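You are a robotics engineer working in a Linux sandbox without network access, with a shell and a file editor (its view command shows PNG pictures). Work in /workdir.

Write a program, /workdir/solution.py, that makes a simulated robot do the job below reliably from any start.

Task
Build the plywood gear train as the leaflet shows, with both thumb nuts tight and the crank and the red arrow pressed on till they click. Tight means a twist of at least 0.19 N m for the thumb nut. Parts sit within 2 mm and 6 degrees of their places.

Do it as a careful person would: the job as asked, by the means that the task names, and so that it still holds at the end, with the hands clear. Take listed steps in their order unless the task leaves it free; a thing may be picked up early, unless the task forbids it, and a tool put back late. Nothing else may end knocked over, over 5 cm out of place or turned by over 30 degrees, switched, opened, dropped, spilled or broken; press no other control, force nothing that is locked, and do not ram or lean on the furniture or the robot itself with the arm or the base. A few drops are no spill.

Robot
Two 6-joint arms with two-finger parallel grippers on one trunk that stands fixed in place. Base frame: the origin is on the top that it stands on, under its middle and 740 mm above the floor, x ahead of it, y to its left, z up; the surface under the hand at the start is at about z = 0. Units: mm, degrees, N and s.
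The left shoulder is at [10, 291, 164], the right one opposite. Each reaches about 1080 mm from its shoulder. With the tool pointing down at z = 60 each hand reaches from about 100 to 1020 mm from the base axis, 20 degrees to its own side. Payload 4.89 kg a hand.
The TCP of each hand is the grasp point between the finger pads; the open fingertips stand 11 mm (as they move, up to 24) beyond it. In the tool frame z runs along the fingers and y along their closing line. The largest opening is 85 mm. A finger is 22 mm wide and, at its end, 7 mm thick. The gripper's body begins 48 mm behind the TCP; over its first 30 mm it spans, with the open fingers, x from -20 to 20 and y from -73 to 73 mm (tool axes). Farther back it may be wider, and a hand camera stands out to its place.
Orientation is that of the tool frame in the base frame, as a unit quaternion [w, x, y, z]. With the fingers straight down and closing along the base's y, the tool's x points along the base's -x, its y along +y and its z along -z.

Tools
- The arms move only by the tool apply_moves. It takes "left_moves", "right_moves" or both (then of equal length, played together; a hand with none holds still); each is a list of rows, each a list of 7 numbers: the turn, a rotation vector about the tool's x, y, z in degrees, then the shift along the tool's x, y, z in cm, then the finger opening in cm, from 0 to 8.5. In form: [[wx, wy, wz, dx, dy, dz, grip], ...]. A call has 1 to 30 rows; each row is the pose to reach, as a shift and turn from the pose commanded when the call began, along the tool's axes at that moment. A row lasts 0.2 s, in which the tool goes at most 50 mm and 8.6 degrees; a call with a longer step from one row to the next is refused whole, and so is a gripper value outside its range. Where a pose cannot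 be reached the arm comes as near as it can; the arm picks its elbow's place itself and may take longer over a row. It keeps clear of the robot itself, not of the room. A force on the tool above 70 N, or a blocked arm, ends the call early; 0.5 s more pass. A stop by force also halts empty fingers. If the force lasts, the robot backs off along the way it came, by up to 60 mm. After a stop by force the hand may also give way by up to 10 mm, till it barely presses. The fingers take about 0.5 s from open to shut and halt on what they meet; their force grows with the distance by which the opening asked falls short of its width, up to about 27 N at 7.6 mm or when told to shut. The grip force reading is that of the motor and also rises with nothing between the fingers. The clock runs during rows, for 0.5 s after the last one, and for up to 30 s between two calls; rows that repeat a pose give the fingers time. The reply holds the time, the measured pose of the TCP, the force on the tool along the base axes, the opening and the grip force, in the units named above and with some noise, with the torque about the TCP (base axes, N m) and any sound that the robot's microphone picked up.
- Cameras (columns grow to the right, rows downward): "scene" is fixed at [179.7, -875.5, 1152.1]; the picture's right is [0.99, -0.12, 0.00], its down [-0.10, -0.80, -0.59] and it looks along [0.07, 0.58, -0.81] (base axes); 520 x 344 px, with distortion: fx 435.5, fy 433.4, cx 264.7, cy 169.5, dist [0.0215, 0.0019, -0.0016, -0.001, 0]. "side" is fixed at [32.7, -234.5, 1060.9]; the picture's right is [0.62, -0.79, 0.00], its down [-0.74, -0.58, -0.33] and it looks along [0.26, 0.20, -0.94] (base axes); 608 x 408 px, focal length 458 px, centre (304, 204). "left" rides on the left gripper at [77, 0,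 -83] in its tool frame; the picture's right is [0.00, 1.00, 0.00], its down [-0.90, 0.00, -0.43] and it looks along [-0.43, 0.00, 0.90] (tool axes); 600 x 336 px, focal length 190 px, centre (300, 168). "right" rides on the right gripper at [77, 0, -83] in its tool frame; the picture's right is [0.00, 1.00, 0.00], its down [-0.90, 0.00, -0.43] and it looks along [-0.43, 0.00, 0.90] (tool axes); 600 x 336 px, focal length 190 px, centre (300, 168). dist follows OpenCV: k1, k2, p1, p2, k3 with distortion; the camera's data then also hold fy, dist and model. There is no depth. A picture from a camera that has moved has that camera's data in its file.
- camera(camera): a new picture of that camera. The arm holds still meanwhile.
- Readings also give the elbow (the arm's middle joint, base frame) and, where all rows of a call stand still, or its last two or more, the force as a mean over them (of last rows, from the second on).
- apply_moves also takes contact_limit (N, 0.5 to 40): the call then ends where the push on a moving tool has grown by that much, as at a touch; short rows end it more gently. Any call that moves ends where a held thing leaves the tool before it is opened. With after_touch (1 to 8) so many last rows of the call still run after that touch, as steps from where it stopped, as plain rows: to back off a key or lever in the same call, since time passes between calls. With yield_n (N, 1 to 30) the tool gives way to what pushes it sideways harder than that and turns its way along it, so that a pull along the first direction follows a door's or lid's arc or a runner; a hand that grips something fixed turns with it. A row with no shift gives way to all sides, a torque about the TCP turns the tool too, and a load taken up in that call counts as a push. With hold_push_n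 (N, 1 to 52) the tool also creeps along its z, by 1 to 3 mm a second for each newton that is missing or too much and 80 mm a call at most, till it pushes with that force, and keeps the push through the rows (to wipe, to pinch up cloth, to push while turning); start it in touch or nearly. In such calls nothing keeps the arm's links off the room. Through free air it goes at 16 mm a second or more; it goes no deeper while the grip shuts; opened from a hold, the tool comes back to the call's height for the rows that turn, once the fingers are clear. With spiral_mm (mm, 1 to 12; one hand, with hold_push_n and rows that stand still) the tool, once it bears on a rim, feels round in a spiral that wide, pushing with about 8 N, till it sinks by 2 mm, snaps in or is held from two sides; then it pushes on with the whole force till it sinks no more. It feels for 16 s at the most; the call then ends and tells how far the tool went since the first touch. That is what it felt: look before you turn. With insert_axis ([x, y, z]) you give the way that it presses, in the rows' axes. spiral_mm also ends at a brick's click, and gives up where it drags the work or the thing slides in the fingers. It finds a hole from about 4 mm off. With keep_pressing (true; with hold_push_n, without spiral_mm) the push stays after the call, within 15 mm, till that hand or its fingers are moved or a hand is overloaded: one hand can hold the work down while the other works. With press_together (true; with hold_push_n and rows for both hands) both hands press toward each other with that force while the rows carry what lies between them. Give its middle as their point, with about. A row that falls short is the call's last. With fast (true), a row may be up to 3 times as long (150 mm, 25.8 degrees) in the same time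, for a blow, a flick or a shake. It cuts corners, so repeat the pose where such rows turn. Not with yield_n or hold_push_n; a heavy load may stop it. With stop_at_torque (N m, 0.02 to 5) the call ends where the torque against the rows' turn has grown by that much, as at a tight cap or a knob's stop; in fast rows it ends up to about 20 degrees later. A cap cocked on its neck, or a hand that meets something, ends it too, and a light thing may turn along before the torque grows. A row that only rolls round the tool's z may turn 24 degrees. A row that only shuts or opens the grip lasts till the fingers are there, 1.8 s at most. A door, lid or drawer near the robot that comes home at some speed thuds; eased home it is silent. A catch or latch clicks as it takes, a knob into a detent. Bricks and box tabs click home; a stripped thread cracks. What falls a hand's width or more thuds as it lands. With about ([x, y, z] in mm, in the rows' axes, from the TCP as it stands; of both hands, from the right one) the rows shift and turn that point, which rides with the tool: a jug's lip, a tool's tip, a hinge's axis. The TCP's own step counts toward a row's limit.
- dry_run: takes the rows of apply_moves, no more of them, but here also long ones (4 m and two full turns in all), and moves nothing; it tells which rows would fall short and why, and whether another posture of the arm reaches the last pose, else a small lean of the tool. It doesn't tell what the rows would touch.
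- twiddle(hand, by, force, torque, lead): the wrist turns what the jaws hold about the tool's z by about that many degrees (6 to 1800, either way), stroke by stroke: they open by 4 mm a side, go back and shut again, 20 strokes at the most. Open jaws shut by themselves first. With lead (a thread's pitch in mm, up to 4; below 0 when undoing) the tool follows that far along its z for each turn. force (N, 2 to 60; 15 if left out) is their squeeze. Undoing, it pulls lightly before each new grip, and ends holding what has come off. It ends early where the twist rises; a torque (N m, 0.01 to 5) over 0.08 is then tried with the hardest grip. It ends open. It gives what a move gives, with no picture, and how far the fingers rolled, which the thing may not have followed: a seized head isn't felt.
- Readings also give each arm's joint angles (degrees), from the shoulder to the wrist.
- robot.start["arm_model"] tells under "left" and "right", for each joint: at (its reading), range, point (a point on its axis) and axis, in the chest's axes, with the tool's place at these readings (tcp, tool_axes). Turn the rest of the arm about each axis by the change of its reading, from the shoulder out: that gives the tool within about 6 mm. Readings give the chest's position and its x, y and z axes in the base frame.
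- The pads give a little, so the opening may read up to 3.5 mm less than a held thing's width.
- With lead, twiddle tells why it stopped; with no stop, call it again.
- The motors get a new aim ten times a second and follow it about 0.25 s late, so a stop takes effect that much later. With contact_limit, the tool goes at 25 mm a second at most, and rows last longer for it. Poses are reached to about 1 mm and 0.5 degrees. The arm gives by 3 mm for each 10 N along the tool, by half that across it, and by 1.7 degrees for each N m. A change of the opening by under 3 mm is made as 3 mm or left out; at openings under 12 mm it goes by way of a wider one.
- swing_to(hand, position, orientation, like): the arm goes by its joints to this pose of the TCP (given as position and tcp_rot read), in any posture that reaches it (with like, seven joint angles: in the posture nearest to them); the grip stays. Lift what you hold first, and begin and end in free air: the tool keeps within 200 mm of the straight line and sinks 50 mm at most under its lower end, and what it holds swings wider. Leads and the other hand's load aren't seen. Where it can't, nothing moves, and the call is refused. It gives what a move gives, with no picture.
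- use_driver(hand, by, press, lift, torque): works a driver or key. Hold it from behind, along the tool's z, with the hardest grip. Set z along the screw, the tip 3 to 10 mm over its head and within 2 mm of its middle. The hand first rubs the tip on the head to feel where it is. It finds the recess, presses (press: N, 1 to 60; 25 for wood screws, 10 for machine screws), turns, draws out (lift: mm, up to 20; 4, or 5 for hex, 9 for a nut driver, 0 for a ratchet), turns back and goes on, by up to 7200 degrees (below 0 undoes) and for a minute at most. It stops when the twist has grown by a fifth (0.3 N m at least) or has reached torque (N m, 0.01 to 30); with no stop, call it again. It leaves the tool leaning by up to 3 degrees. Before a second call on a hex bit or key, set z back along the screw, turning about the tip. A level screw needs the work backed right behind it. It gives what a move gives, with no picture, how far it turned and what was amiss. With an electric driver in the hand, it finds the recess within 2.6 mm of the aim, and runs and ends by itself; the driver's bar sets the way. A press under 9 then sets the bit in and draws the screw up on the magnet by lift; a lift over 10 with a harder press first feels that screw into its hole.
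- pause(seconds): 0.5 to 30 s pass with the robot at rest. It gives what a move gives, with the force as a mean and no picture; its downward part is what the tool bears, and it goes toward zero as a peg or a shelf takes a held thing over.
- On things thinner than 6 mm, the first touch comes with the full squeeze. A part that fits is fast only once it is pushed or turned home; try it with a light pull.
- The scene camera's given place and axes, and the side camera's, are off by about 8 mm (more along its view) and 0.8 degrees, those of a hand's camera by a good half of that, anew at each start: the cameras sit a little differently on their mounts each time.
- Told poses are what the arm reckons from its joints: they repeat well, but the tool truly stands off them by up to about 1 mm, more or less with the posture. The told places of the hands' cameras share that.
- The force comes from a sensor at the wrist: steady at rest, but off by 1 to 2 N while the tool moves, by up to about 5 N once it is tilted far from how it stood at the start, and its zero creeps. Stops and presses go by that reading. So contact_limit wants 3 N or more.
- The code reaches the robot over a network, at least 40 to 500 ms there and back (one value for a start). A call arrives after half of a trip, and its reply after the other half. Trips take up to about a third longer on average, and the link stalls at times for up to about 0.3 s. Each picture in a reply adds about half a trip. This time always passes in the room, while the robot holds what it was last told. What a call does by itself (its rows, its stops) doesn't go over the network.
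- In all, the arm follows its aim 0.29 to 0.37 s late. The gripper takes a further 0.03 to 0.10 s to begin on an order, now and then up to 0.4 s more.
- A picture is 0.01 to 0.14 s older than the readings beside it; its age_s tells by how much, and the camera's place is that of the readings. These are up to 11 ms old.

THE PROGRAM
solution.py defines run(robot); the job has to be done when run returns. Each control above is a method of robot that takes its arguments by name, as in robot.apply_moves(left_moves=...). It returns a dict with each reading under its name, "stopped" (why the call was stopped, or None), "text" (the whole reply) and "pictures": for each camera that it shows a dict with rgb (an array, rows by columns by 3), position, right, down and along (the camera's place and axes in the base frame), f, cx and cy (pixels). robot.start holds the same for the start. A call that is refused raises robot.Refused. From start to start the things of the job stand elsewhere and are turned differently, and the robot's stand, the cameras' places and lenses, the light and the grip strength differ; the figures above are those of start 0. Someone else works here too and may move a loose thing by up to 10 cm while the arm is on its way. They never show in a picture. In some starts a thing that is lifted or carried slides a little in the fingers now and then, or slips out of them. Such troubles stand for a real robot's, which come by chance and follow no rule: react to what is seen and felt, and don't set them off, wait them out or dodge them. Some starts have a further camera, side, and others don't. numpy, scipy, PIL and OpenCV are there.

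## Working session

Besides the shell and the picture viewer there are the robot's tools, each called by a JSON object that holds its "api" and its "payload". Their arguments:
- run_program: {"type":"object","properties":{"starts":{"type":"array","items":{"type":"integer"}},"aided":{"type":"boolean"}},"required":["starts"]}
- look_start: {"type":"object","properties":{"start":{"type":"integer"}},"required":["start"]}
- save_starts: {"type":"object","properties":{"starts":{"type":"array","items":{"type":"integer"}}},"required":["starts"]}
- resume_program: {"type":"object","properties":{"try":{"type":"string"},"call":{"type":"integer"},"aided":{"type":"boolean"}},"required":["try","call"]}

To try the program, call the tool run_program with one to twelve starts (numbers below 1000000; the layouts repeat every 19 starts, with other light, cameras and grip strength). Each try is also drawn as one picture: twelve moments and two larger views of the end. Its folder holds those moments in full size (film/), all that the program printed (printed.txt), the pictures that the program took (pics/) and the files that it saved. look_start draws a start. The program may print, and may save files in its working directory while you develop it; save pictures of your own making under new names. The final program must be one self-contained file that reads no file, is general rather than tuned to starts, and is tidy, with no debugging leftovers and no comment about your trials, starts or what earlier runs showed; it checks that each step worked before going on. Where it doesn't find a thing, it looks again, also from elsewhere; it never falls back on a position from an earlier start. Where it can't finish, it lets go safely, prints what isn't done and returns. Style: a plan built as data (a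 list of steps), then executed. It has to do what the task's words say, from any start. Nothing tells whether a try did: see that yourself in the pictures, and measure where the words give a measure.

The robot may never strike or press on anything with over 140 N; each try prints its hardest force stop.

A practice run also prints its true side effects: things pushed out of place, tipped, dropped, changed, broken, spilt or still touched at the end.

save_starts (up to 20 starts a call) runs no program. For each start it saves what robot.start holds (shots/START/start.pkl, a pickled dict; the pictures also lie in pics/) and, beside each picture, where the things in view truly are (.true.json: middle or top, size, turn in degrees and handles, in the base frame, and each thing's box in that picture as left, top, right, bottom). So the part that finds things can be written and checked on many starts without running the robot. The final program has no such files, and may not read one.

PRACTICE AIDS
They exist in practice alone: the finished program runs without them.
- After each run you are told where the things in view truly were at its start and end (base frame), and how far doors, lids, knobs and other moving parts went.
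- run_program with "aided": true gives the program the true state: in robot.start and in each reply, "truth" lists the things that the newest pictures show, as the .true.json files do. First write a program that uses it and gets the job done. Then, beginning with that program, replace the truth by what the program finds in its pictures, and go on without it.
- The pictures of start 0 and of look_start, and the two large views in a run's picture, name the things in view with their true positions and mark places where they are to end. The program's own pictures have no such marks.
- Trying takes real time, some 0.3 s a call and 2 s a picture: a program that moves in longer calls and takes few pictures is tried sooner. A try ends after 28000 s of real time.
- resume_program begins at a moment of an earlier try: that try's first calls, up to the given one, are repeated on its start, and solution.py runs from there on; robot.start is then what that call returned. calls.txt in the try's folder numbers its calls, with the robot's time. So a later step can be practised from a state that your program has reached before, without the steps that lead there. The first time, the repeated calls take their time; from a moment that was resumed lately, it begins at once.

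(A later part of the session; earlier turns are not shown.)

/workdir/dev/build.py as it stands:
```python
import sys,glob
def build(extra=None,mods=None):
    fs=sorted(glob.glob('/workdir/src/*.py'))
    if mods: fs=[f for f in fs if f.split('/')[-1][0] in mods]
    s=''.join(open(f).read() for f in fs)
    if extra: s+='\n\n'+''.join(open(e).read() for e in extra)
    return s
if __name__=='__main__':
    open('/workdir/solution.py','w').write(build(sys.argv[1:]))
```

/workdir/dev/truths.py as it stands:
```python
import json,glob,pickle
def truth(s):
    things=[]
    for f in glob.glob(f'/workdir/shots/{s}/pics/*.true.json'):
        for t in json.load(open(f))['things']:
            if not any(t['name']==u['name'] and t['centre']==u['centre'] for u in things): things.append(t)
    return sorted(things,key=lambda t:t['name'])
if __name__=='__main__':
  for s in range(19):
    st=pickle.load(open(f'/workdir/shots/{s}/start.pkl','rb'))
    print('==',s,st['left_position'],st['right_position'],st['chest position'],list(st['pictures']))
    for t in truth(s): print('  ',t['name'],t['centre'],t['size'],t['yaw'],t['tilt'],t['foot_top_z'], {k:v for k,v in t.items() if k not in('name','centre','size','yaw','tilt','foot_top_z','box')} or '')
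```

```bash
cd /workdir && cat src/h_skills.py src/i_plan.py; cat dev/spy.py dev/mk.py dev/p1.py dev/log.sh
```

```text
# ----------------------------------------------------------------------------
# Taking parts and fitting them.
# ----------------------------------------------------------------------------

TRIES = 7
HOVER = 108.0               # a load stays above this until the base has been seen again
TOUCH = 6.0                 # N
PUSHES = (14, 26, 38, 52)   # N, one after the other till a hub clicks
TIGHT = 0.27                # N m
THREAD = 1.0                # mm a turn
WIGGLES = (1.5, -1.5, 3, -3, 4.5, -4.5, 7, -7)      # turns that are tried where teeth stand on teeth
IN_HAND = (3, 1, 0.3, 0.3, 1, 3)                    # how far a load may lie off in the fingers,
SLID = (3, 1, 3, 0.5, 8, 3)                         # how far if it has slid,
ON_PIN = (0.4, 0.4, 5, 0.1, 0.1, 5)                 # and how far a part on its pin


@dataclass(eq=False)
class Step:
    """A part and its seat."""
    kind: Kind
    where: str
    x: float                    # along the base
    z: float                    # the height of the part's underside
    entry: float                # the height at which it meets its pin
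    driver: float = None        # the axle whose gear it meshes with or sits on
    fasten: object = None       # what is done once it has slid down
    proud: float = 0.0          # how far above its seat it stands till then

    def __str__(self):
        return f"the {self.kind.name} {self.where}"


class Handler(Planner):
    """Takes parts, sees how they lie in the hand, and sets them down."""

    def take(self, part, move, views):
        arm, kind, upward = move.arm, part.kind, self.on_base(part)
        self.park(self.other(arm))
        self.set_grip(arm, move.opening)
        self.travel(arm, backed(part.pose @ move.grasp, APPROACH, upward))
        view, solids = self.picture(arm), self.solids(part)
        spread = FLAT if off_level(part.pose) < 4 else FREE
        pose, support = fit(kind, part.pose, [view], solids, spread)
        if support < 0.2 or norm(apply(pose, kind.middle) - part.middle) > 3.5:
            raise Trouble(f"the {kind.name} has moved")
        part.pose, _ = fit(kind, pose, [view, view, *views], solids, spread, (1.5, 1, 1))
        tool = part.pose @ move.grasp
        self.feel(arm, tool, TOUCH, backed(tool, APPROACH - 10, upward))
        if norm(arm.pose[:3, 3] - tool[:3, 3]) < 3 and self.close_on(arm, part):
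            arm.hold[1, 3] = inverse(move.grasp)[1, 3]
            arm.origin = part.pose
        self.glide(arm, backed(tool, APPROACH, upward))
        if not arm.load:
            raise Trouble(f"the fingers did not close on the {kind.name} as they should")

    def close_on(self, arm, part):
        """Shuts the fingers. Returns whether they hold the part; if not, they open again."""
        opening = arm.grip
        self.set_grip(arm, 0)
        if -4.5 < arm.opening - part.kind.width < 2.5:
            arm.load, arm.hold = part, inverse(arm.pose) @ part.pose
        else:
            self.set_grip(arm, opening)
        return arm.load is part

    def see_load(self, view):
        """Finds how the load lies in the hand. Returns how well that fits."""
        arm = view.arm
        kind, expected = arm.load.kind, view.tool @ arm.hold
        axes = view.tool @ shift(apply(arm.hold, kind.middle))
        pose, support = fit(kind, expected, [view], (), IN_HAND, axes=axes)
        slides = [axes @ nudge([x, 0, z, 0, pitch, 0]) @ inverse(axes) @ expected
                  for x, z, pitch in itertools.product((0, -4, 4), (0, 4, 8), (0, -10, 10))]
        slid, better = max((fit(kind, start, [view], (), SLID, (4, 3, 2, 1.5, 1, 1), axes) for start in slides),
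                           key=lambda result: result[1])
        if better > support + 0.07:
            pose, support = slid, better
        arm.load.pose, arm.hold = pose, inverse(view.tool) @ pose
        return support

    def release(self, arm):
        part, arm.load = arm.load, None
        part.pose = arm.pose @ arm.hold
        self.set_grip(arm, part.kind.width + RELEASE)

    def rise(self, arm):
        """Draws the hand straight up, also from a push."""
        self.follow(arm, straight(arm.aim, backed(arm.aim, APPROACH, True)), 25)

    def set_down(self, arm, goal):
        self.travel(arm, backed(goal @ inverse(arm.hold), APPROACH, True))
        self.see_load(self.picture(arm))
        tool = goal @ inverse(arm.hold)
        self.feel(arm, backed(tool, -3, True), 4, backed(tool, APPROACH - 10, True))
        self.release(arm)
        self.rise(arm)

    def fetch(self, kind, seat):
        """Takes a part of the kind so that it can be put on the seat. Returns the move."""
        for _ in range(4):
            part = min(self.hunt(kind), key=lambda thing: norm(thing.middle - seat[:3, 3]))
            views = self.study(part)
            move, direct = self.choose_move(part, seat)
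            self.take(part, move, views)
            if direct:
                return move
            self.set_down(move.arm, move.goal)
        raise Trouble(f"the {kind.name} can't be taken the right way")

    def recover(self):
        """Gets the hands clear, and puts a load back where it was taken."""
        for arm in self.arms:
            for _ in range(2):
                with contextlib.suppress(Trouble):
                    if arm.pose[2, 3] < 160:
                        self.rise(arm)
                    if arm.load:
                        self.set_down(arm, arm.origin)
                    break


class Builder(Handler):
    """Fits parts on the base."""

    def gear_on(self, axle):
        return next(part for step, part in self.fitted.items() if step.x == axle and step.kind in GEARS)

    def seat(self, step, driven=True):
        """Where the step's part belongs, turned to suit the gear that drives it."""
        spin = 0.0
        if driven and step.driver is not None:
            spin = yaw_of(self.gear_on(step.driver).pose) - yaw_of(self.base.pose)
            spin = -wrap(spin, 36) * 10 / 18 if step.kind in GEARS else wrap(spin, 90)
        return self.base.pose @ flat(step.x, 0, step.z, spin)

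    def over(self, arm, step, twin, z):
        """The tool's pose with the load over its seat at that height."""
        return shift(0, 0, z - step.z) @ self.seat(step) @ twin @ inverse(arm.hold)

    @staticmethod
    def height(kind, pose):
        """How high the underside of an upright part is."""
        return apply(pose, kind.middle)[2] - kind.middle[2]

    def read_shaft(self, gear):
        """Finds how a fitted gear and its square are turned."""
        arm = self.nearest_arm(gear.middle)
        self.park(self.other(arm))
        top = apply(gear.pose, (gear.kind.height - 8) * Z)
        views = [view for view in (self.look_at(arm, top, 120, swing, STEEP_LAST) for swing in (0, 70, 70)) if view]
        if views and self.refit_base(views[-1]) > STILL_THERE:
            self.refit_spin(gear, views, np.arange(-0.5, 0.5, 0.25) * TOOTH[gear.kind])
            gear.pose = read_square(gear, views, self.solids(gear))

    def refit_spin(self, gear, views, spins=(0,)):
        fits = [fit(gear.kind, gear.pose @ turn(spin * Z), views, self.solids(gear), (0.3, 0.3, 0.3, 0.01, 0.01, 5))
                for spin in spins]
        pose, support = max(fits, key=lambda result: result[1])
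        if support > 0.25:
            gear.pose = gear.pose @ turn(wrap(yaw_of(pose) - yaw_of(gear.pose)) * Z)

    def line_up(self, arm, step):
        """Sees how the load, the base and the driving gear stand. Returns whether the base is in its place."""
        view = self.picture(arm)
        if self.see_load(view) < 0.15:
            raise Trouble(f"the {step.kind.name} has turned in the fingers")
        if self.refit_base(view) < STILL_THERE:
            return False
        if step.driver is not None:
            self.refit_spin(self.gear_on(step.driver), [view])
        return True

    def bring_over(self, arm, step, twin):
        """Brings the load to just above its pin."""
        for _ in range(3):
            self.travel(arm, self.over(arm, step, twin, HOVER))
            if self.line_up(arm, step):
                self.feel(arm, self.over(arm, step, twin, step.entry + 7), 4, self.over(arm, step, twin, HOVER - 3))
                if self.line_up(arm, step):
                    return
                self.rise(arm)
            self.find_base_again(arm)
        raise Trouble("the base is not to be seen well enough")

    def lower(self, arm, step, tool):
        """Slides the load down from that pose of the tool. It feels for the pin where the load bears
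        on a rim, and turns a gear a little where it stands on teeth."""
        rest, wiggles, spirals = step.z + step.proud, [0, *WIGGLES], 3
        while True:
            self.feel(arm, backed(tool, rest - 2 - self.height(step.kind, tool @ arm.hold), True), TOUCH + 2, tool)
            above = self.height(step.kind, arm.pose @ arm.hold) - rest
            if above < 1.8:
                return
            if step.kind in GEARS and step.driver is not None and 3.5 < above < 8.5 and len(wiggles) > 1:
                self.feel(arm, backed(arm.aim, 2, True), TOUCH)
                tool = about((arm.aim @ arm.hold)[:3, 3], (wiggles[1] - wiggles.pop(0)) * Z) @ arm.aim
            elif spirals:
                self.play(arm, [arm.aim] * 3, hold_push_n=8, spiral_mm=4, insert_axis=(-arm.pose[2, :3]).tolist())
                tool, spirals = arm.aim, spirals - 1
            else:
                raise Trouble(f"the {step.kind.name} does not go down")

    def find_on_pin(self, step, part, view):
        """Finds a part on its pin. Returns how far above its seat it is."""
        self.refit_base(view)
        kind, seat = part.kind, self.seat(step)
        upright = turn(aligning(part.pose[:3, 2], Z * np.sign(part.pose[2, 2]))) @ part.pose
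        starts = [shift(apply(seat, kind.middle + above * Z) - apply(upright, kind.middle)) @ upright
                  for above in (0, 3, 6, 10, 15)]
        pose, support = max((fit(kind, start, [view], self.solids(part), ON_PIN) for start in starts),
                            key=lambda result: result[1])
        if support < 0.2 or norm((apply(pose, kind.middle) - apply(seat, kind.middle))[:2]) > 3:
            raise Trouble(f"the {kind.name} is not on its pin")
        part.pose = pose
        return self.height(kind, pose) - step.z

    def slide_on(self, arm, step, twin):
        """Puts the load on its pin, lets go and sees that it is down."""
        part, tool = arm.load, self.over(arm, step, twin, step.entry + 4)
        for _ in range(3):
            self.lower(arm, step, tool)
            if step.driver is not None and step.kind is not ARROW:
                pose = arm.aim @ arm.hold
                spin = wrap(yaw_of(self.seat(step, False) @ twin) - yaw_of(pose))
                self.feel(arm, about(pose[:3, 3], spin * Z) @ backed(arm.aim, 0.3, True), TOUCH)
            self.release(arm)
            if self.find_on_pin(step, part, self.picture(arm)) < step.proud + 2.5:
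                self.fitted[step] = part
                return self.rise(arm)
            if not self.close_on(arm, part):
                break
            tool = arm.aim
        raise Trouble(f"the {step.kind.name} does not go down to its seat")

    def stand_over(self, arm, place, opening, sweep=0):
        """Brings the hand upright above the place, with room to roll by that sweep. Returns its pose at the place."""
        self.set_grip(arm, opening)
        tools = [pointing_down(place, arm.facing + swing) for swing in sorted(range(-180, 180, 15), key=abs)]
        for tool in tools:
            rolled = tool @ np.array([turn(roll * Z) for roll in range(0, sweep + 1, 15)])
            if self.gaps(arm, rolled, opening, self.solids(*self.fitted.values())).min() > 8:
                if self.go(arm, backed(tool, 45, True)):
                    return tool
        raise Trouble(f"the {arm.name} hand has no room over the base")

    def screw_down(self, arm, step):
        """Runs the nut down its thread till it is tight."""
        nut = self.fitted[step]
        last = apply(self.seat(step), (tip_reach(NUT.width) + 2.5) * Z)
        tool = self.stand_over(arm, last + step.proud * Z, NUT.width + 13, 180)
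        if self.feel(arm, tool, TOUCH):
            raise Trouble("the fingers do not go round the thumb nut")
        for _ in range(8):
            left = arm.pose[2, 3] - last[2]
            reply = self.call("twiddle", hand=arm.name, by=float(np.clip(360 * left / THREAD, 360, 1440)),
                              torque=TIGHT, lead=THREAD if left > 0 else 0.05)
            arm.aim, arm.grip = arm.pose, arm.opening
            if "torque asked for" in reply["text"]:
                above = self.find_on_pin(step, nut, self.picture(arm))
                self.rise(arm)
                if above > 2.5:
                    raise Trouble("the thumb nut has seized before it is down")
                return
        raise Trouble("the thumb nut does not get tight")

    def press_home(self, arm, step):
        """Presses the hub with the shut fingertips till it clicks."""
        if not self.snaps:
            tool = self.stand_over(arm, apply(self.seat(step), (ARROW.height + tip_reach(0)) * Z), 0)
            self.feel(arm, backed(tool, -2, True), TOUCH)
            if abs(arm.pose[2, 3] - tool[2, 3] - step.proud) > 3:
                raise Trouble(f"the fingertips do not meet the {step.kind.name}")
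            for push in PUSHES:
                if not self.snaps:
                    self.play(arm, [arm.aim] * 8, hold_push_n=push)
            self.rise(arm)
        if not self.snaps:
            raise Trouble(f"the {step.kind.name} does not click")

    def attempt(self, step, arm):
        if step not in self.fitted:
            if step.fasten is Builder.press_home:
                self.read_shaft(self.gear_on(step.driver))
            seat = self.seat(step)
            move = self.fetch(step.kind, seat)
            arm, twin = move.arm, inverse(seat) @ move.goal
            self.bring_over(arm, step, twin)
            self.snaps = 0
            self.slide_on(arm, step, twin)
        if step.fasten:
            self.park(self.other(arm))
            step.fasten(self, arm, step)

    def carry_out(self, step):
        """Does one step of the plan, trying again where something goes wrong."""
        for arm in self.arms:
            arm.caution = CAUTION
        for count in range(TRIES):
            try:
                return self.attempt(step, self.arms[count % 2])
            except Trouble as trouble:
                print(f"{step}: {trouble}")
                self.recover()
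        raise Trouble(f"{step} went wrong {TRIES} times")


# ----------------------------------------------------------------------------
# The plan, in the leaflet's order.
# ----------------------------------------------------------------------------

SCREWED = {"fasten": Builder.screw_down, "proud": 5.8}
PRESSED = {"fasten": Builder.press_home, "proud": 1.2}
PLAN = [
    Step(SHORT_SPACER, "on the third axle", AXLES[2], WASHER_TOP, AXLE_TOPS[2]),
    Step(TALL_SPACER, "on the fourth axle", AXLES[3], WASHER_TOP, AXLE_TOPS[3]),
    Step(PINION, "on the first axle", AXLES[0], WASHER_TOP, AXLE_TOPS[0]),
    Step(DOUBLE_GEAR, "on the second axle", AXLES[1], WASHER_TOP, AXLE_TOPS[1], driver=AXLES[0]),
    Step(DOUBLE_GEAR, "on the third axle", AXLES[2], WASHER_TOP + 9, AXLE_TOPS[2], driver=AXLES[1]),
    Step(OUTPUT_GEAR, "on the fourth axle", AXLES[3], WASHER_TOP + 18, AXLE_TOPS[3], driver=AXLES[2]),
    Step(SLEEVE, "on the first post", POSTS[0], PLATE_TOP, POST_TOP),
    Step(SLEEVE, "on the second post", POSTS[1], PLATE_TOP, POST_TOP),
    Step(BRIDGE, "on the sleeves", 0, BRIDGE_SEAT, SQUARE_TOP),
    Step(NUT, "tight on the first post", POSTS[0], NUT_SEAT, POST_TOP, **SCREWED),
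    Step(NUT, "tight on the second post", POSTS[1], NUT_SEAT, POST_TOP, **SCREWED),
    Step(ARROW, "pressed on the output gear", AXLES[3], SHOULDER, SQUARE_TOP, driver=AXLES[3], **PRESSED),
    Step(CRANK, "pressed on the drive pinion", AXLES[0], SHOULDER, SQUARE_TOP, driver=AXLES[0], **PRESSED),
]


def run(robot):
    builder, to_do = Builder(robot), list(PLAN)
    try:
        builder.survey()
        while to_do:
            builder.carry_out(to_do[0])
            to_do.pop(0)
        print("The gear train is built.")
    except Trouble as trouble:
        print(f"Stopped, because {trouble}. Not done: {'; '.join(map(str, to_do))}.")
    builder.recover()
    for arm in builder.arms:
        with contextlib.suppress(Trouble):
            builder.park(arm)
# ---- development harness: logs calls, views and beliefs; can resume at a step
import sys,pickle,time,traceback,base64,zlib
np.set_printoptions(precision=2,suppress=True,linewidth=200)
RESUME=None
#RESUME#
class Spy:
    def __init__(s,robot):
        s.robot=robot; s.start=robot.start; s.Refused=robot.Refused; s.n=0; s.truth=[]; s.views=[]; s.states={}; s.clock=0; s.last=robot.start
    def __getattr__(s,name):
        def f(**k):
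            s.n+=1
            try: r=getattr(s.robot,name)(**k)
            except s.Refused as e: print('  #%d %s REFUSED %s'%(s.n,name,e)); raise
            if r.get('truth') is not None and name=='camera': s.truth=r['truth']
            if 'clock' in r and name!='camera': s.clock=r['clock']
            h='left' if 'left_moves' in k or k.get('hand')=='left' else 'right'
            o={a:b for a,b in k.items() if not a.endswith('_moves')}
            extra=' | '.join(l for l in r.get('text','').split('\n') if l and not l.split(':')[0].replace('left_','').replace('right_','') in('clock','position','tcp_rot','force','wrist_torque','width','finger_force','joint angles','elbow','chest position','chest axes','truth','mean force','head pan, tilt') and 'joints allow' not in l)
            if name not in('camera','pause'):
                if h+'_position' in r: print('  #%d %.0fs %s %s%s %s p%s %s w%.1f %s'%(s.n,s.clock,name.replace('apply_moves',''),h[0],len(k.get(h+'_moves',[])),' '.join('%s=%s'%(a[:7],np.round(b,2) if not isinstance(b,str) else b) for a,b in o.items()),np.array(r[h+'_position']),'F%s T%s'%(np.array(r[h+'_force']),np.array(r[h+'_wrist_torque'])) if extra else '',r[h+'_width'],extra[:520]))
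                else: print('  #%d %s %s'%(s.n,name,extra[:200]))
            elif 'sound' in extra: print('  #%d %s'%(s.n,extra[:200]))
            return r
        return f
ALLKINDS={k.name:k for k in(BASE,LEAFLET,GEAR_BOARD,BRIDGE_BOARD,*KIT)}
NAMES={'base':'gear train base','gear board':'gear parts board','bridge board':'bridge parts board','leaflet':'gear train leaflet'}
def vs_truth(spy,kind,pose):
    T=[t for t in spy.truth if t['name']==NAMES.get(kind.name,kind.name)]
    c=apply(pose,kind.middle); txt='%s c%s yaw %.1f tilt %.1f'%(kind.name,c,yaw_of(pose),tilt_of(pose))
    if T:
        t=min(T,key=lambda t:norm(c-t['centre'])); txt+=' ~err%s yaw %.0f tilt %.0f'%(np.round(c-t['centre'],1),t['yaw'],t['tilt'])
    return txt
def state_of(b):
    return dict(things=[(t.kind.name,t.pose.copy()) for t in b.things],fitted={PLAN.index(s):b.things.index(t) for s,t in b.fitted.items() if t in b.things},left=b.left,
        arms=[dict(mount=a.mount.copy(),cast=a.cast,home=a.home.copy(),pose=a.pose.copy(),opening=a.opening,grip=a.grip,hold=a.hold.copy(),origin=a.origin,load=b.things.index(a.load) if a.load in b.things else None) for a in b.arms])
def restore(b,st):
    b.things=[Thing(ALLKINDS[n],np.array(p)) for n,p in st['things']]; b.base=b.things[0] if b.things else None; b.left=st['left']; b.walls=[box(-500,900,b.left,b.left+50,0,1500)]
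    b.fitted={PLAN[i]:b.things[j] for i,j in st['fitted'].items()}
    for a,d in zip(b.arms,st['arms']):
        a.mount,a.cast,a.home,a.grip,a.hold=d['mount'],d['cast'],d['home'],d['grip'],d['hold']; a.origin=d.get('origin'); a.load=None if d['load'] is None else b.things[d['load']]
def wrap_method(cls,name,before=None,after=None):
    old=getattr(cls,name)
    def new(self,*a,**k):
        ctx=before(self,*a,**k) if before else None
        if ctx=='skip': return
        try: r=old(self,*a,**k)
        except Trouble as e:
            if name in('attempt','survey'): print('TROUBLE #%d %s'%(self.robot.n,e))
            raise
        if after: after(self,r,ctx,*a,**k)
        return r
    setattr(cls,name,new)
def hook():
    def pic(b,v,_,arm):
        v.n=b.robot.n; b.robot.views.append(dict(n=v.n,cam=arm.name,tool=v.tool,state=state_of(b),truth=b.robot.truth,tag=[f.name for f in traceback.extract_stack() if f.name not in('new','pic','picture','<module>','run')][-4:],f=v.f,centre=v.centre))
    wrap_method(Bench,'picture',after=pic)
    def pre_survey(b):
        if RESUME: restore(b,RESUME['state']); return 'skip'
    def surveyed(b,r,_):
        print('wall',b.left,[(a.name,(inverse(CAMERA_MOUNT)@a.mount)[:3,3],turn_of(inverse(CAMERA_MOUNT)@a.mount)) for a in b.arms])
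        b.robot.truth=[t for v in b.robot.views for t in v['truth']]
        for t in b.things: print(' found',vs_truth(b.robot,t.kind,t.pose))
    wrap_method(Bench,'survey',pre_survey,surveyed)
    def pre_step(b,step):
        i=PLAN.index(step)
        if RESUME and i<RESUME['step']: return 'skip'
        if STOP is not None and i>=STOP: return 'skip'
        print('=== step',i,step,'call',b.robot.n,'clock',b.robot.clock); b.robot.states.setdefault(i,dict(step=i,call=b.robot.n,state=state_of(b))); sys.stdout.flush()
    def post_step(b,r,_,step):
        t=b.fitted[step]; l=inverse(b.base.pose)@t.pose
        print(' done',r,'local',apply(l,t.kind.middle)-t.kind.middle-(step.x,0,step.z),'spin %.1f'%wrap(yaw_of(l),t.kind.period or 1),vs_truth(b.robot,t.kind,t.pose))
    wrap_method(Builder,'carry_out',pre_step,post_step); wrap_method(Builder,'attempt')
    wrap_method(Bench,'walk_round',after=lambda b,r,_,arm,t,*a:r and print(' round',len(r),vs_truth(b.robot,t.kind,t.pose)))
    wrap_method(Bench,'spot',after=lambda b,r,_,t,*a:print(' spot',b.robot.n,r,vs_truth(b.robot,t.kind,t.pose)))
    wrap_method(Planner,'choose_move',after=lambda b,r,_,t,*a:print(' move',r[0].arm.name,'direct' if r[1] else 'interim','lean %.0f/%.0f worth %.2f open %.0f'%(lean_of(t.pose@r[0].grasp),lean_of(r[0].goal@r[0].grasp),r[0].worth,r[0].opening),'goal',r[0].goal[:3,3],'tilt %.0f'%tilt_of(r[0].goal)))
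    def seen(b,r,old,view):
        arm=view.arm; c=arm.load.kind.middle; print(' load',b.robot.n,'sup',np.round(r,2),'d',np.round(apply(arm.hold,c)-apply(old,c),1),np.round(turn_of(arm.hold@inverse(old)),1),vs_truth(b.robot,arm.load.kind,arm.load.pose))
    wrap_method(Handler,'see_load',lambda b,v:[v.arm.hold.copy()],lambda b,r,o,v:seen(b,r,o[0],v))
    wrap_method(Bench,'refit_base',lambda b,*a:[b.base.pose.copy()],lambda b,r,o,*a:print(' base sup %.2f'%r,'d',(b.base.pose-o[0])[:2,3],'%.2f'%wrap(yaw_of(b.base.pose)-yaw_of(o[0])),vs_truth(b.robot,BASE,b.base.pose).split('~')[-1]))
    wrap_method(Rig,'feel',after=lambda b,r,_,arm,goal,*a,**k:print('   felt',r,'miss',np.round((arm.pose-goal)[:3,3],1),'h %.1f'%b.height(arm.load.kind,arm.pose@arm.hold) if arm.load else ''))
    wrap_method(Builder,'find_on_pin',after=lambda b,r,_,step,t,v:print(' onpin',b.robot.n,'%.1f'%r,vs_truth(b.robot,t.kind,t.pose)))
    wrap_method(Builder,'read_shaft',after=lambda b,r,_,t:print(' shaft',b.robot.n,vs_truth(b.robot,t.kind,t.pose)))
    wrap_method(Bench,'take_stock',after=lambda b,r,_,v:b.fitted and print(' stock',[(t.kind.name,t.middle.round().tolist()) for t in b.things if t not in b.fitted.values()]))
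STOP=None
#STOP#
_run=run
def run(robot):
    out=sys.stdout; sys.stdout=open('log.txt','w'); spy=Spy(robot); hook(); t0=time.process_time()
    if RESUME: spy.n=RESUME['call']
    try: _run(spy)
    except Exception as e: traceback.print_exc(file=sys.stdout); print('EXC',repr(e),file=out)
    finally:
        print('END clock',spy.clock,'cpu %.0f'%(time.process_time()-t0)); sys.stdout.flush()
        pickle.dump(dict(views=spy.views,states=spy.states),open('spy.pkl','wb'))
        lines=[l.strip() for l in open('log.txt')]
        print([l[4:12] for l in lines if l.startswith('=== step')][-1:],[l[8:70] for l in lines if l.startswith('TROUBLE')][:9],[l[:60] for l in lines if l.startswith(('END','Stopped','The gear'))],file=out)
# mk.py [run_dir step] [stop=N] [extra.py]: builds a dev solution with the spy
import sys,pickle,base64,zlib
sys.path.insert(0,'/workdir/dev')
from build import build
a=sys.argv[1:]; spy=open('/workdir/dev/spy.py').read(); extra=''
for x in list(a):
    if x.startswith('stop='): spy=spy.replace('#STOP#','STOP='+x[5:]); a.remove(x)
    if x.endswith('.py'): extra+=open(x).read(); a.remove(x)
if a:
    st=pickle.load(open('/workdir/runs/%s/spy.pkl'%a[0],'rb'))['states'][int(a[1])]
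    spy=spy.replace('#RESUME#','RESUME=pickle.loads(zlib.decompress(base64.b64decode(%r)))'%base64.b64encode(zlib.compress(pickle.dumps(st))))
    print('resume',a[0],'call',st['call'])
open('/workdir/solution.py','w').write(build()+'\n'+extra+'\n'+spy)
# offline: plans for every part of every layout, from true poses (tilted ones from the vision data)
exec(open('/workdir/dev/data.py').read()); exec(open('/workdir/dev/fake.py').read())
import multiprocessing as mp
SEATS=[(SHORT_SPACER,AXLES[2],21.8),(TALL_SPACER,AXLES[3],21.8),(PINION,AXLES[0],21.8),(DOUBLE_GEAR,AXLES[1],21.8),(DOUBLE_GEAR,AXLES[2],30.8),(OUTPUT_GEAR,AXLES[3],39.8),(SLEEVE,POSTS[0],20),(SLEEVE,POSTS[1],20),(BRIDGE,0,56),(NUT,POSTS[0],62),(NUT,POSTS[1],62),(CRANK,AXLES[0],79.8),(ARROW,AXLES[3],79.8)]
def guess(t,things):
    k=KINDS[t['name']]; p=true_pose(t)
    if p is not None: return p
    S=Search([],things); R=np.array([(turn(t['yaw']*Z)@turn(t['tilt']*toward(a)))[:3,:3] for a in range(0,360,10)])
    R=np.array([(turn(y*Z)@turn(t['tilt']*X))[:3,:3] for y in range(0,360,5)])
    P=S.resting(k,R,k.middle,np.array(t['centre'][:2]))
    return P[np.argmin(P[:,2,3])]
def world(n):
    f=Fake(n); J=Planner(f); T=truth(n)
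    if n in{s%19 for s in RUNS}: T=load([s for s in RUNS if s%19==n][0])[2]
    for t in sorted(T,key=lambda t:-t['size'][0]): J.things.append(Thing(KINDS[t['name']],guess(t,J.things)))
    J.base=J.loose(BASE)[0]; J.turn_cradle()
    J.left=[t for t in T if 'leaflet' in t['name']][0]['centre'][1]+690
    J.walls=[box(-500,900,J.left,J.left+50,0,1500)]; J.arms[0].home[1,3]=min(J.arms[0].home[1,3],J.left-210)
    for a in J.arms: a.pose=a.home.copy()
    return J
def describe(part,m):
    return '%s l%.0f/%.0f w%.2f%s'%(m.arm.name[0],lean_of(part.pose@m.grasp),lean_of(m.goal@m.grasp),m.worth,'' if m.opening>part.kind.width+10 else ' narrow')
def one(n):
    J=world(n); out='%d: '%n; t0=time.time()
    for i,(k,x,z) in enumerate(SEATS):
        seat=J.base.pose@shift(x,0,z); L=J.loose(k)
        if not L: out+=k.name+' MISSING; '; continue
        part=L[0]; arm=J.nearest_arm(part.middle); txt=''
        for j in range(4):
            try: m,d=J.choose_move(part,seat,k is NUT)
            except Trouble: txt+='STUCK R%.0f t%.0f'%(norm((part.middle-arm.root)[:2]),tilt_of(part.pose)); break
            if d:
                if txt or lean_of(part.pose@m.grasp)>15 or m.worth<1.3 or m.arm is not arm: txt+=describe(part,m)
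                break
            txt+='via(%s t%.0f) '%(describe(part,m),tilt_of(m.goal)); g=m.goal
            up=Z*np.sign(g[2,2]) if k.reversible else Z
            part.pose=g if between(g[:3,2],up)>70 else Search([],J.others(part)).resting(k,(turn(aligning(g[:3,2],up))@g)[None,:3,:3],k.middle,apply(g,k.middle)[:2])[0]
        if txt: out+=k.name[:8]+' '+txt+'; '
        part.pose=seat; J.fitted[i]=part
    return out+'%.0fs'%(time.time()-t0)
if __name__=='__main__':
    for k in set(s[0] for s in SEATS): print(k.name,len(grasps(k)[0]),end='; ')
    print()
    with mp.Pool(2) as P:
        for t in P.imap(one,[int(a) for a in sys.argv[1:]] or range(19)): print(t,flush=True)
#!/bin/sh
# log.sh run [from-pattern] : the log without plain moves
sed -n "/${2:-^wall\|^===}/,\$p" /workdir/runs/$1/log.txt | grep -v '^  #.* w[0-9.]* $' | grep -v '^  File\|^    [a-z~^]\|^ *[~^]*$' | sed 's/; the commanded pose now lies on the row.s line, as far along as the tool got//; s/the force on the tool changed by as much as was asked/TOUCH/; s/; the commanded pose is now the measured one//' | cut -c1-${3:-420}
```

```bash
cd /workdir && export OMP_NUM_THREADS=1 OPENBLAS_NUM_THREADS=1 && sed -i 's/choose_move(part,seat,k is NUT)/choose_move(part,seat)/' dev/p1.py && cat dev/data.py | head -40 && time python dev/p1.py
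```

```text
import pickle,glob,sys,os,time
sys.path.insert(0,'/workdir/dev')
from build import build
exec(build())
from truths import truth
KINDS={k.name:k for k in(BASE,SHORT_SPACER,TALL_SPACER,SLEEVE,NUT,PINION,OUTPUT_GEAR,DOUBLE_GEAR,BRIDGE,CRANK,ARROW)}
KINDS.update({'gear train base':BASE,'gear parts board':GEAR_BOARD,'bridge parts board':BRIDGE_BOARD,'gear train leaflet':LEAFLET})
RUNS={int(r.split('start')[1]):r for r in sorted(glob.glob('/workdir/runs/00[78]_start*')) if os.path.exists(r+'/shots.pkl') and os.path.getsize(r+'/shots.pkl')>3e6}
def load(s):
    st=pickle.load(open(f'/workdir/shots/{s%19}/start.pkl','rb')); A={n:Arm(n,st) for n in('left','right')}
    V=[]
    for p in pickle.load(open(RUNS[s]+'/shots.pkl','rb')):
        a=A[p['cam']]; o=A['left' if p['cam']=='right' else 'right']; a.pose=p['tool']; o.pose=p['other']; v=View(p,a,o); v.tag=p['tag']; V.append(v)
    T=truth(s%19)
    for t in pickle.load(open(RUNS[s]+'/parts.pkl','rb')).values():
        if not any(t['name']==u['name'] and norm(np.array(t['centre'])-u['centre'])<4 for u in T): T.append(t)
    return A,V,T
def true_pose(t):
    k=KINDS[t['name']]
    if k is LEAFLET: return flat(*t['centre'][:2],0,t['yaw'])@shift(0,-96.5,0)
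    if k in(GEAR_BOARD,BRIDGE_BOARD,BASE): return flat(*t['centre'][:2],0,t['yaw'])
    if t['tilt'] not in(0,180): return None
    p=flat(*t['centre'][:2],t['foot_top_z'][0]+k.height/2,t['yaw'])@turn([t['tilt'],0,0])@shift(-k.middle)
    return p
def overlay(v,items,k=3,pad=14,crop=True):
    im=cv2.resize(v.rgb[...,::-1].copy(),None,fx=k,fy=k,interpolation=cv2.INTER_CUBIC); U=[]
    for kind,pose in items:
        pts,_,off,tr=v.compare(kind,pose,[],1)
        if not len(pts): continue
        uv=v.project(pts); U.append(uv)
        for p,w in zip(uv,tr): cv2.circle(im,tuple(np.round((p+.5)*k-.5).astype(int).tolist()),1 if k>1 else 0,(255,0,255) if w>.2 else (255,255,0),-1)
    if crop and U:
        U=np.vstack(U); a=np.maximum(U.min(0)-pad,0)*k; b=(U.max(0)+pad)*k; im=im[int(a[1]):int(b[1]),int(a[0]):int(b[0])]
    return im
def sheet(ims,n,w,h,labels=None):
    out=[]
    for i,im in enumerate(ims):
        k=min(w/im.shape[1],h/im.shape[0]); im=cv2.resize(im,None,fx=k,fy=k,interpolation=cv2.INTER_AREA if k<1 else cv2.INTER_CUBIC)[:h,:w]
        t=np.zeros((h,w,3),'u1'); t[:im.shape[0],:im.shape[1]]=im if im.ndim==3 else im[...,None]
        if labels: cv2.putText(t,str(labels[i]),(2,12),0,.42,(0,255,255),1)
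pillar sleeve 123384; drive pinion 100992; short spacer 41424; output gear 37200; arrow 17288; bridge plate 1916; thumb nut 41424; double gear 2230; tall spacer 41424; crank 13924; 
0: output g l l20/20 w1.60; thumb nu r l20/20 w1.22; thumb nu r l20/20 w1.22; arrow via(r l60/60 w-0.65 t60) r l0/0 w1.47; 3s
1: short sp l l20/20 w1.17; double g l l36/30 w1.16; output g l l22/0 w2.10; arrow via(r l20/20 w1.33 t0) r l0/0 w1.47; 3s
2: short spacer MISSING; drive pi l l20/20 w2.06; arrow r l30/30 w0.31 narrow; 2s
3: output g l l21/10 w1.82; thumb nu r l20/20 w1.22; 2s
4: arrow r l10/10 w1.26; 2s
5: drive pi via(l l21/65 w0.90 t15) l l0/0 w2.33; pillar s l l0/0 w2.29; arrow r l10/10 w1.23; 4s
6: drive pi via(l l26/66 w0.42 narrow t15) l l0/0 w2.33; output g l l21/0 w2.14; thumb nu r l20/20 w1.22; 3s
7: short sp l l30/30 w0.81; drive pi l l20/20 w1.59; output g via(l l46/30 w1.19 t0) l l0/0 w2.31; pillar s r l20/20 w2.02; thumb nu r l20/20 w1.22; crank via(r l20/20 w1.33 t0) r l0/0 w1.44; arrow STUCK R114 t0; 3s
8: short sp l l30/30 w0.81; double g l l20/20 w1.48; thumb nu via(r l30/15 w1.80 t45) r l0/0 w1.81; arrow r l10/10 w1.26; 6s
9: output g l l32/20 w1.68; 2s
10: short sp l l30/30 w0.81; double g l l20/20 w1.71; 3s
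11: tall spa l l20/20 w1.48; double g l l19/0 w2.14; output g l l19/10 w2.07; arrow via(r l20/20 w1.33 t0) r l0/0 w1.47; 2s
12: double g l l27/20 w1.62; thumb nu via(r l41/57 w0.19 t45) r l0/0 w1.81; crank r l10/10 w1.24; 3s
13: 2s
14: output g l l30/30 w1.72; arrow r l20/20 w1.67; 2s
15: drive pi via(l l51/50 w0.51 t0) l l0/0 w2.33; double g l l20/20 w1.48; thumb nu via(r l23/36 w0.99 t15) r l0/0 w1.81; arrow r l10/10 w1.15; 3s
16: tall spa via(l l20/10 w1.95 t30) l l0/0 w1.98; double g via(l l30/30 w1.37 t0) l l0/0 w2.24; 5s
17: short spacer MISSING; double g l l23/10 w1.61; thumb nu r l20/20 w1.22; arrow via(r l30/30 w0.92 t0) r l0/0 w1.47; 2s
18: thumb nu r l20/20 w1.22; thumb nu via(r l30/30 w0.99 t0) r l0/0 w1.81; 3s
real	0m40.324s
user	1m2.059s
sys	0m4.186s
```

View /workdir/v/leaflet.png

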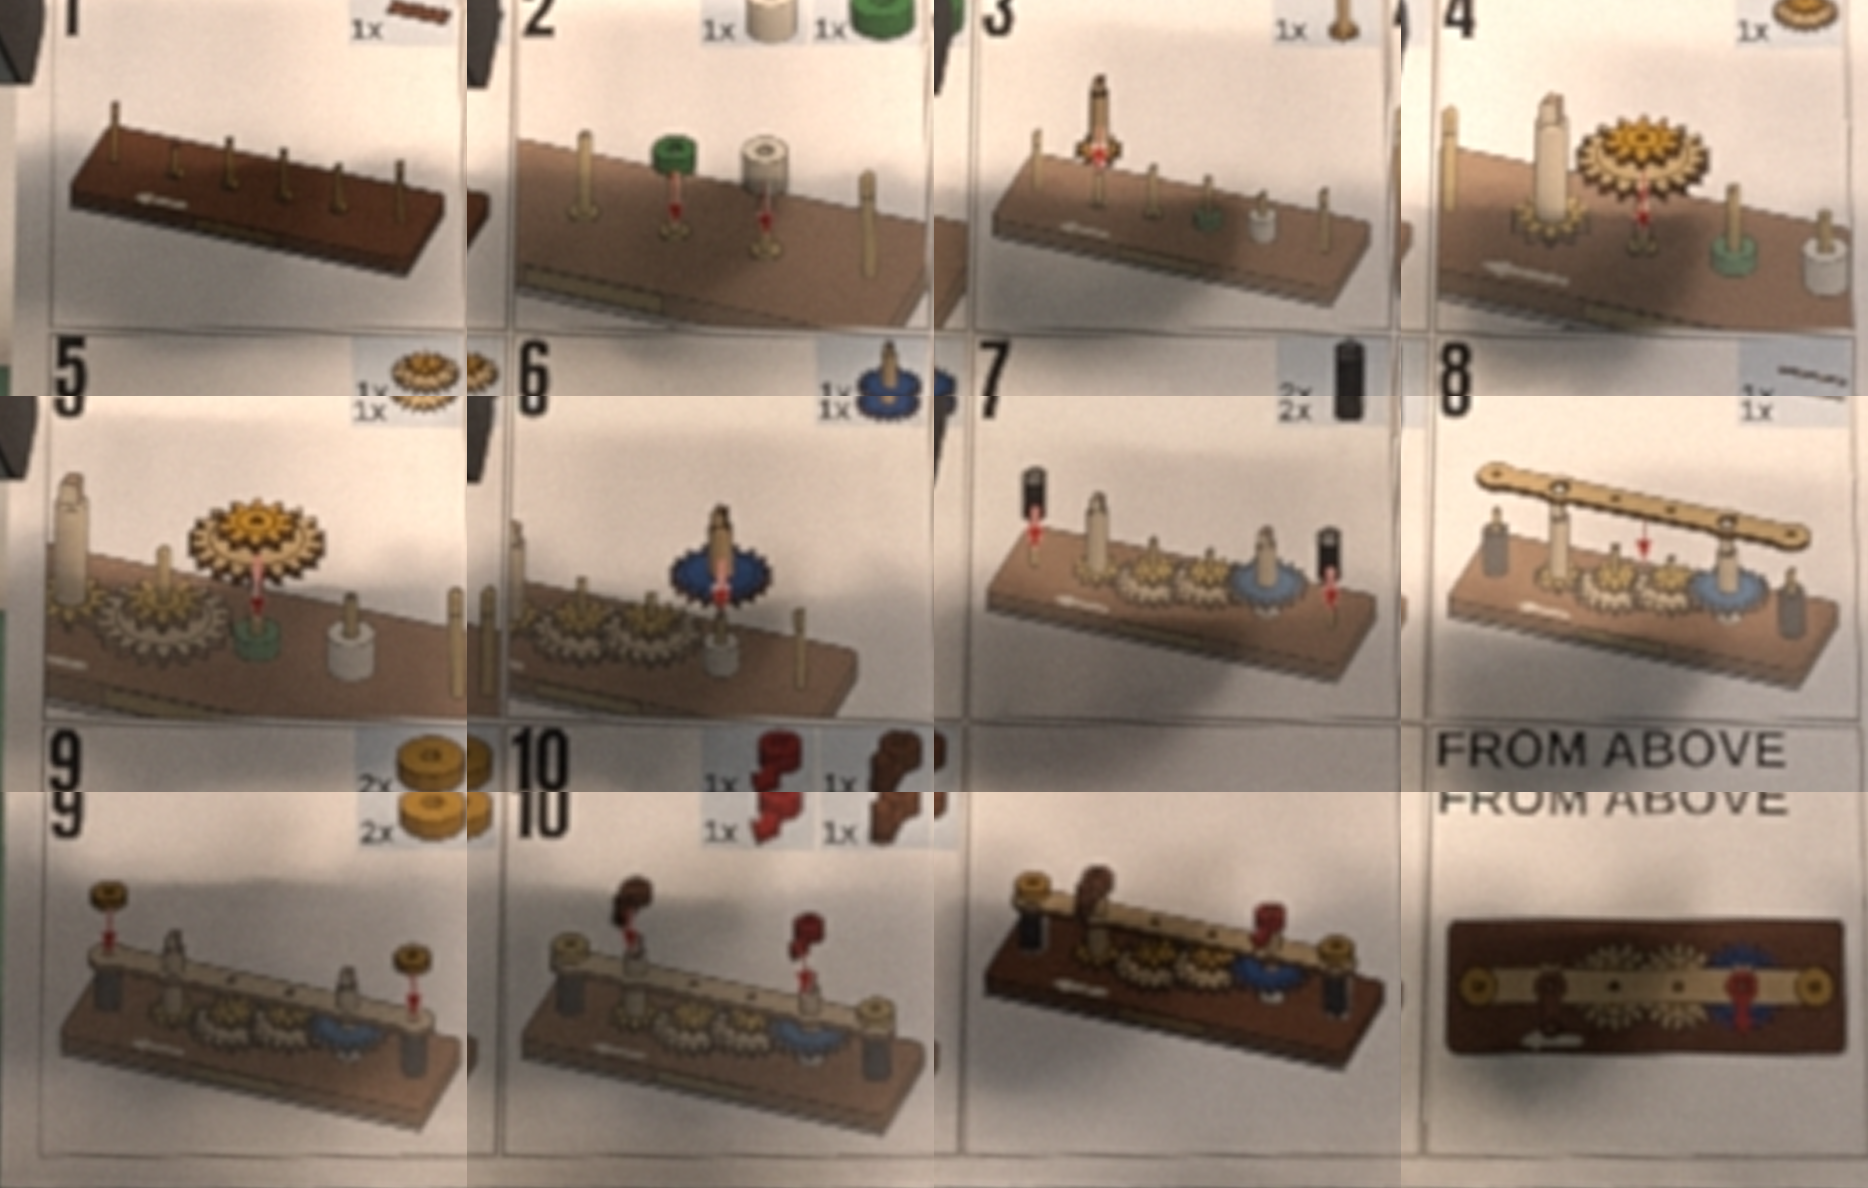

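{"api": "run_program", "payload": {"starts": [42,48,51,54,56,38,43,39], "aided": true}}

```text
start 42: the simulator could not run this start; take another

start 48: the simulator could not run this start; take another

start 51: the program ran to its end; ended at 3188 s after 410 calls; force stops 0; side effects: gears nut1 on the floor; picture: runs/014_start51/film.png
truly, at the start (base frame, mm): gear train base middle [320.0, 95.0, 37.0], turned -90.0 degrees; drive pinion middle [438.0, 544.0, 34.0], turned -117.0 degrees; double gear middle [364.0, 400.0, 24.0], turned -77.0 degrees; double gear middle [351.0, 558.0, 8.0], turned 98.0 degrees; output gear middle [210.0, 215.0, 25.0], turned -138.0 degrees; short spacer middle [397.0, 297.0, 21.0], turned 27.0 degrees; tall spacer middle [275.0, 387.0, 25.0], turned -88.0 degrees; pillar sleeve middle [250.0, -189.0, 34.0], turned 131.0 degrees; pillar sleeve middle [309.0, -146.0, 34.0], turned -87.0 degrees; bridge plate middle [372.0, -194.0, 28.0], turned -87.0 degrees; thumb nut middle [283.0, -390.0, 6.0], turned -24.0 degrees; thumb nut middle [183.0, -160.0, 6.0], turned -156.0 degrees; crank middle [282.0, -236.0, 27.0], turned -57.0 degrees; arrow middle [414.0, -10.0, 6.0], turned -80.0 degrees; gear train leaflet middle [581.0, 140.0, 133.0], turned -89.0 degrees; bridge parts board middle [310.0, -198.0, 13.0], turned -87.0 degrees
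truly, at the end (base frame, mm): gear train base middle [317.0, 91.0, 37.0], turned -90.0 degrees; drive pinion middle [317.0, 155.0, 56.0], turned -89.0 degrees; double gear middle [317.0, 113.0, 30.0], turned -53.0 degrees; double gear middle [316.0, 70.0, 39.0], turned -92.0 degrees; output gear middle [316.0, 28.0, 65.0], turned -89.0 degrees; pillar sleeve middle [316.0, -20.0, 38.0], turned -157.0 degrees; pillar sleeve middle [317.0, 203.0, 38.0], turned -158.0 degrees; bridge plate middle [316.0, 92.0, 59.0], turned -90.0 degrees; thumb nut middle [283.0, -390.0, 6.0], turned -24.0 degrees; thumb nut middle [-214.0, 609.0, -727.0], turned 179.0 degrees; crank middle [282.0, -235.0, 27.0], turned -57.0 degrees; arrow middle [414.0, -10.0, 6.0], turned -80.0 degrees; gear parts board middle [320.0, 390.0, 8.0], turned -90.0 degrees; bridge parts board middle [310.0, -198.0, 13.0], turned -87.0 degrees
['step 9 t'] ['#329 the thumb nut does not get tight', '#341 the thumb nut does not get tight', '#354 the thumb nut does not get tight', '#368 the thumb nut does not get tight', '#381 the thumb nut does not get tight', '#395 the thumb nut does not get tight', '#408 the thumb nut does not get tight'] ['Stopped, because the thumb nut tight on the first post went ', 'END clock 3188.4 cpu 176']

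start 54: the program ran to its end; ended at 698 s after 331 calls; force stops 0; side effects: none; picture: runs/014_start54/film.png
truly, at the start (base frame, mm): gear train base middle [324.0, 62.0, 37.0], turned -2.0 degrees; drive pinion middle [250.0, 165.0, 34.0], turned -178.0 degrees; double gear middle [346.0, 356.0, 24.0], turned -81.0 degrees; double gear middle [180.0, 364.0, 8.0], turned 55.0 degrees; output gear middle [380.0, 245.0, 41.0], turned -161.0 degrees; short spacer middle [465.0, 427.0, 5.0], turned -157.0 degrees; tall spacer middle [274.0, 365.0, 25.0], turned 180.0 degrees; pillar sleeve middle [370.0, -50.0, 18.0], turned 12.0 degrees; pillar sleeve middle [315.0, -241.0, 34.0], turned -59.0 degrees; bridge plate middle [361.0, -269.0, 28.0], turned -90.0 degrees; thumb nut middle [172.0, -120.0, 6.0], turned 4.0 degrees; thumb nut middle [431.0, -238.0, 6.0], turned 5.0 degrees; crank middle [296.0, -280.0, 27.0], turned -83.0 degrees; arrow middle [307.0, -143.0, 22.0], turned -156.0 degrees; gear train leaflet middle [612.0, 96.0, 133.0], turned -90.0 degrees; gear parts board middle [301.0, 348.0, 8.0], turned -94.0 degrees
truly, at the end (base frame, mm): gear train base middle [324.0, 63.0, 37.0], turned -2.0 degrees; drive pinion middle [260.0, 65.0, 56.0], turned -3.0 degrees; double gear middle [302.0, 63.0, 30.0], turned -1.0 degrees; double gear middle [345.0, 62.0, 39.0], turned -1.0 degrees; output gear middle [387.0, 61.0, 65.0], turned -2.0 degrees; short spacer middle [345.0, 62.0, 27.0], turned -169.0 degrees; tall spacer middle [388.0, 61.0, 31.0], turned -27.0 degrees; pillar sleeve middle [212.0, 66.0, 38.0], turned -64.0 degrees; pillar sleeve middle [315.0, -241.0, 34.0], turned -59.0 degrees; bridge plate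 middle [361.0, -269.0, 28.0], turned -90.0 degrees; thumb nut middle [172.0, -120.0, 6.0], turned 4.0 degrees; thumb nut middle [431.0, -238.0, 6.0], turned 5.0 degrees; crank middle [296.0, -280.0, 27.0], turned -83.0 degrees; arrow middle [307.0, -143.0, 22.0], turned -156.0 degrees; gear parts board middle [301.0, 348.0, 8.0], turned -94.0 degrees; bridge parts board middle [299.0, -269.0, 13.0], turned -90.0 degrees
['step 7 t'] ['#278 the fingers did not close on the pillar sleeve as they sh', '#286 the pillar sleeve has moved', '#295 the pillar sleeve has moved', '#303 the pillar sleeve has moved', '#311 the pillar sleeve has moved', '#319 the pillar sleeve has moved', '#329 the fingers did not close on the pillar sleeve as they sh'] ['Stopped, because the pillar sleeve on the second post went w', 'END clock 697.7 cpu 203']

start 56: the program ran to its end; ended at 1186 s after 457 calls; force stops 0; side effects: none; picture: runs/014_start56/film.png
truly, at the start (base frame, mm): gear train base middle [287.0, -57.0, 37.0], turned 67.0 degrees; drive pinion middle [461.0, 188.0, 34.0], turned -166.0 degrees; double gear middle [364.0, 250.0, 24.0], turned -77.0 degrees; double gear middle [235.0, 144.0, 24.0], turned 111.0 degrees; output gear middle [368.0, 160.0, 41.0], turned -90.0 degrees; short spacer middle [433.0, 107.0, 5.0], turned -31.0 degrees; tall spacer middle [273.0, 292.0, 25.0], turned 105.0 degrees; pillar sleeve middle [467.0, -356.0, 18.0], turned -105.0 degrees; pillar sleeve middle [336.0, -303.0, 34.0], turned -87.0 degrees; bridge plate middle [398.0, -352.0, 28.0], turned -87.0 degrees; thumb nut middle [183.0, -270.0, 6.0], turned -165.0 degrees; thumb nut middle [208.0, -391.0, 6.0], turned -168.0 degrees; crank middle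 [331.0, -354.0, 27.0], turned 104.0 degrees; arrow middle [289.0, -553.0, 6.0], turned -15.0 degrees; gear train leaflet middle [614.0, -39.0, 133.0], turned -90.0 degrees; bridge parts board middle [337.0, -355.0, 13.0], turned -87.0 degrees
truly, at the end (base frame, mm): gear train base middle [284.0, -57.0, 37.0], turned 67.0 degrees; drive pinion middle [259.0, -116.0, 56.0], turned 66.0 degrees; double gear middle [292.0, -38.0, 39.0], turned 68.0 degrees; double gear middle [276.0, -77.0, 30.0], turned 67.0 degrees; output gear middle [309.0, 1.0, 65.0], turned -112.0 degrees; short spacer middle [292.0, -38.0, 27.0], turned 10.0 degrees; tall spacer middle [309.0, 1.0, 31.0], turned -179.0 degrees; pillar sleeve middle [328.0, 46.0, 38.0], turned -89.0 degrees; pillar sleeve middle [240.0, -160.0, 38.0], turned -45.0 degrees; bridge plate middle [284.0, -58.0, 59.0], turned 67.0 degrees; thumb nut middle [240.0, -160.0, 68.0], turned -59.0 degrees; thumb nut middle [328.0, 46.0, 68.0], turned 4.0 degrees; crank middle [270.0, -121.0, 91.0], turned 66.0 degrees; arrow middle [319.0, -3.0, 86.0], turned 68.0 degrees; bridge parts board middle [337.0, -355.0, 13.0], turned -87.0 degrees; gear parts board middle [320.0, 240.0, 8.0], turned -90.0 degrees
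['step 12 '] [] ['The gear train is built.', 'END clock 1186.2 cpu 174']

start 38: the simulator could not run this start; take another

start 43: the simulator could not run this start; take another

start 39: the program ran to its end; ended at 403 s after 228 calls; force stops 0; side effects: none; picture: runs/014_start39/film.png
truly, at the start (base frame, mm): gear train base middle [308.0, 37.0, 37.0], turned -87.0 degrees; drive pinion middle [472.0, 361.0, 34.0], turned 169.0 degrees; double gear middle [362.0, 341.0, 24.0], turned -78.0 degrees; double gear middle [208.0, 252.0, 17.0], turned 71.0 degrees; output gear middle [422.0, 196.0, 34.0], turned 43.0 degrees; tall spacer middle [273.0, 355.0, 25.0], turned -91.0 degrees; pillar sleeve middle [205.0, 125.0, 18.0], turned -34.0 degrees; pillar sleeve middle [313.0, -234.0, 34.0], turned -85.0 degrees; bridge plate middle [382.0, -255.0, 28.0], turned -90.0 degrees; thumb nut middle [221.0, -47.0, 6.0], turned -7.0 degrees; thumb nut middle [441.0, -108.0, 6.0], turned 115.0 degrees; crank middle [290.0, -291.0, 27.0], turned -60.0 degrees; arrow middle [274.0, -430.0, 6.0], turned 12.0 degrees; gear train leaflet middle [604.0, 49.0, 133.0], turned -90.0 degrees; gear parts board middle [318.0, 332.0, 8.0], turned -91.0 degrees; bridge parts board middle [320.0, -255.0, 13.0], turned -90.0 degrees
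truly, at the end (base frame, mm): gear train base middle [308.0, 37.0, 37.0], turned -87.0 degrees; drive pinion middle [518.0, 361.0, 11.0], turned 4.0 degrees; double gear middle [362.0, 341.0, 24.0], turned -78.0 degrees; double gear middle [208.0, 252.0, 17.0], turned 71.0 degrees; output gear middle [422.0, 196.0, 34.0], turned 43.0 degrees; tall spacer middle [311.0, -26.0, 31.0], turned 115.0 degrees; pillar sleeve middle [205.0, 125.0, 18.0], turned -34.0 degrees; pillar sleeve middle [313.0, -234.0, 34.0], turned -85.0 degrees; bridge plate middle [382.0, -255.0, 28.0], turned -90.0 degrees; thumb nut middle [221.0, -47.0, 6.0], turned -7.0 degrees; thumb nut middle [441.0, -108.0, 6.0], turned 115.0 degrees; crank middle [290.0, -291.0, 27.0], turned -60.0 degrees; arrow middle [274.0, -430.0, 6.0], turned 12.0 degrees; gear parts board middle [318.0, 332.0, 8.0], turned -91.0 degrees; bridge parts board middle [320.0, -255.0, 13.0], turned -90.0 degrees
['step 2 t'] ['#139 the drive pinion slipped out of the fingers', '#157 the left hand met something on its way', '#171 the left hand met something on its way', '#185 the left hand met something on its way', '#199 the left hand met something on its way', '#213 the left hand met something on its way', '#227 the left hand met something on its way'] ['Stopped, because the drive pinion on the first axle went wro', 'END clock 402.9 cpu 167']
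```

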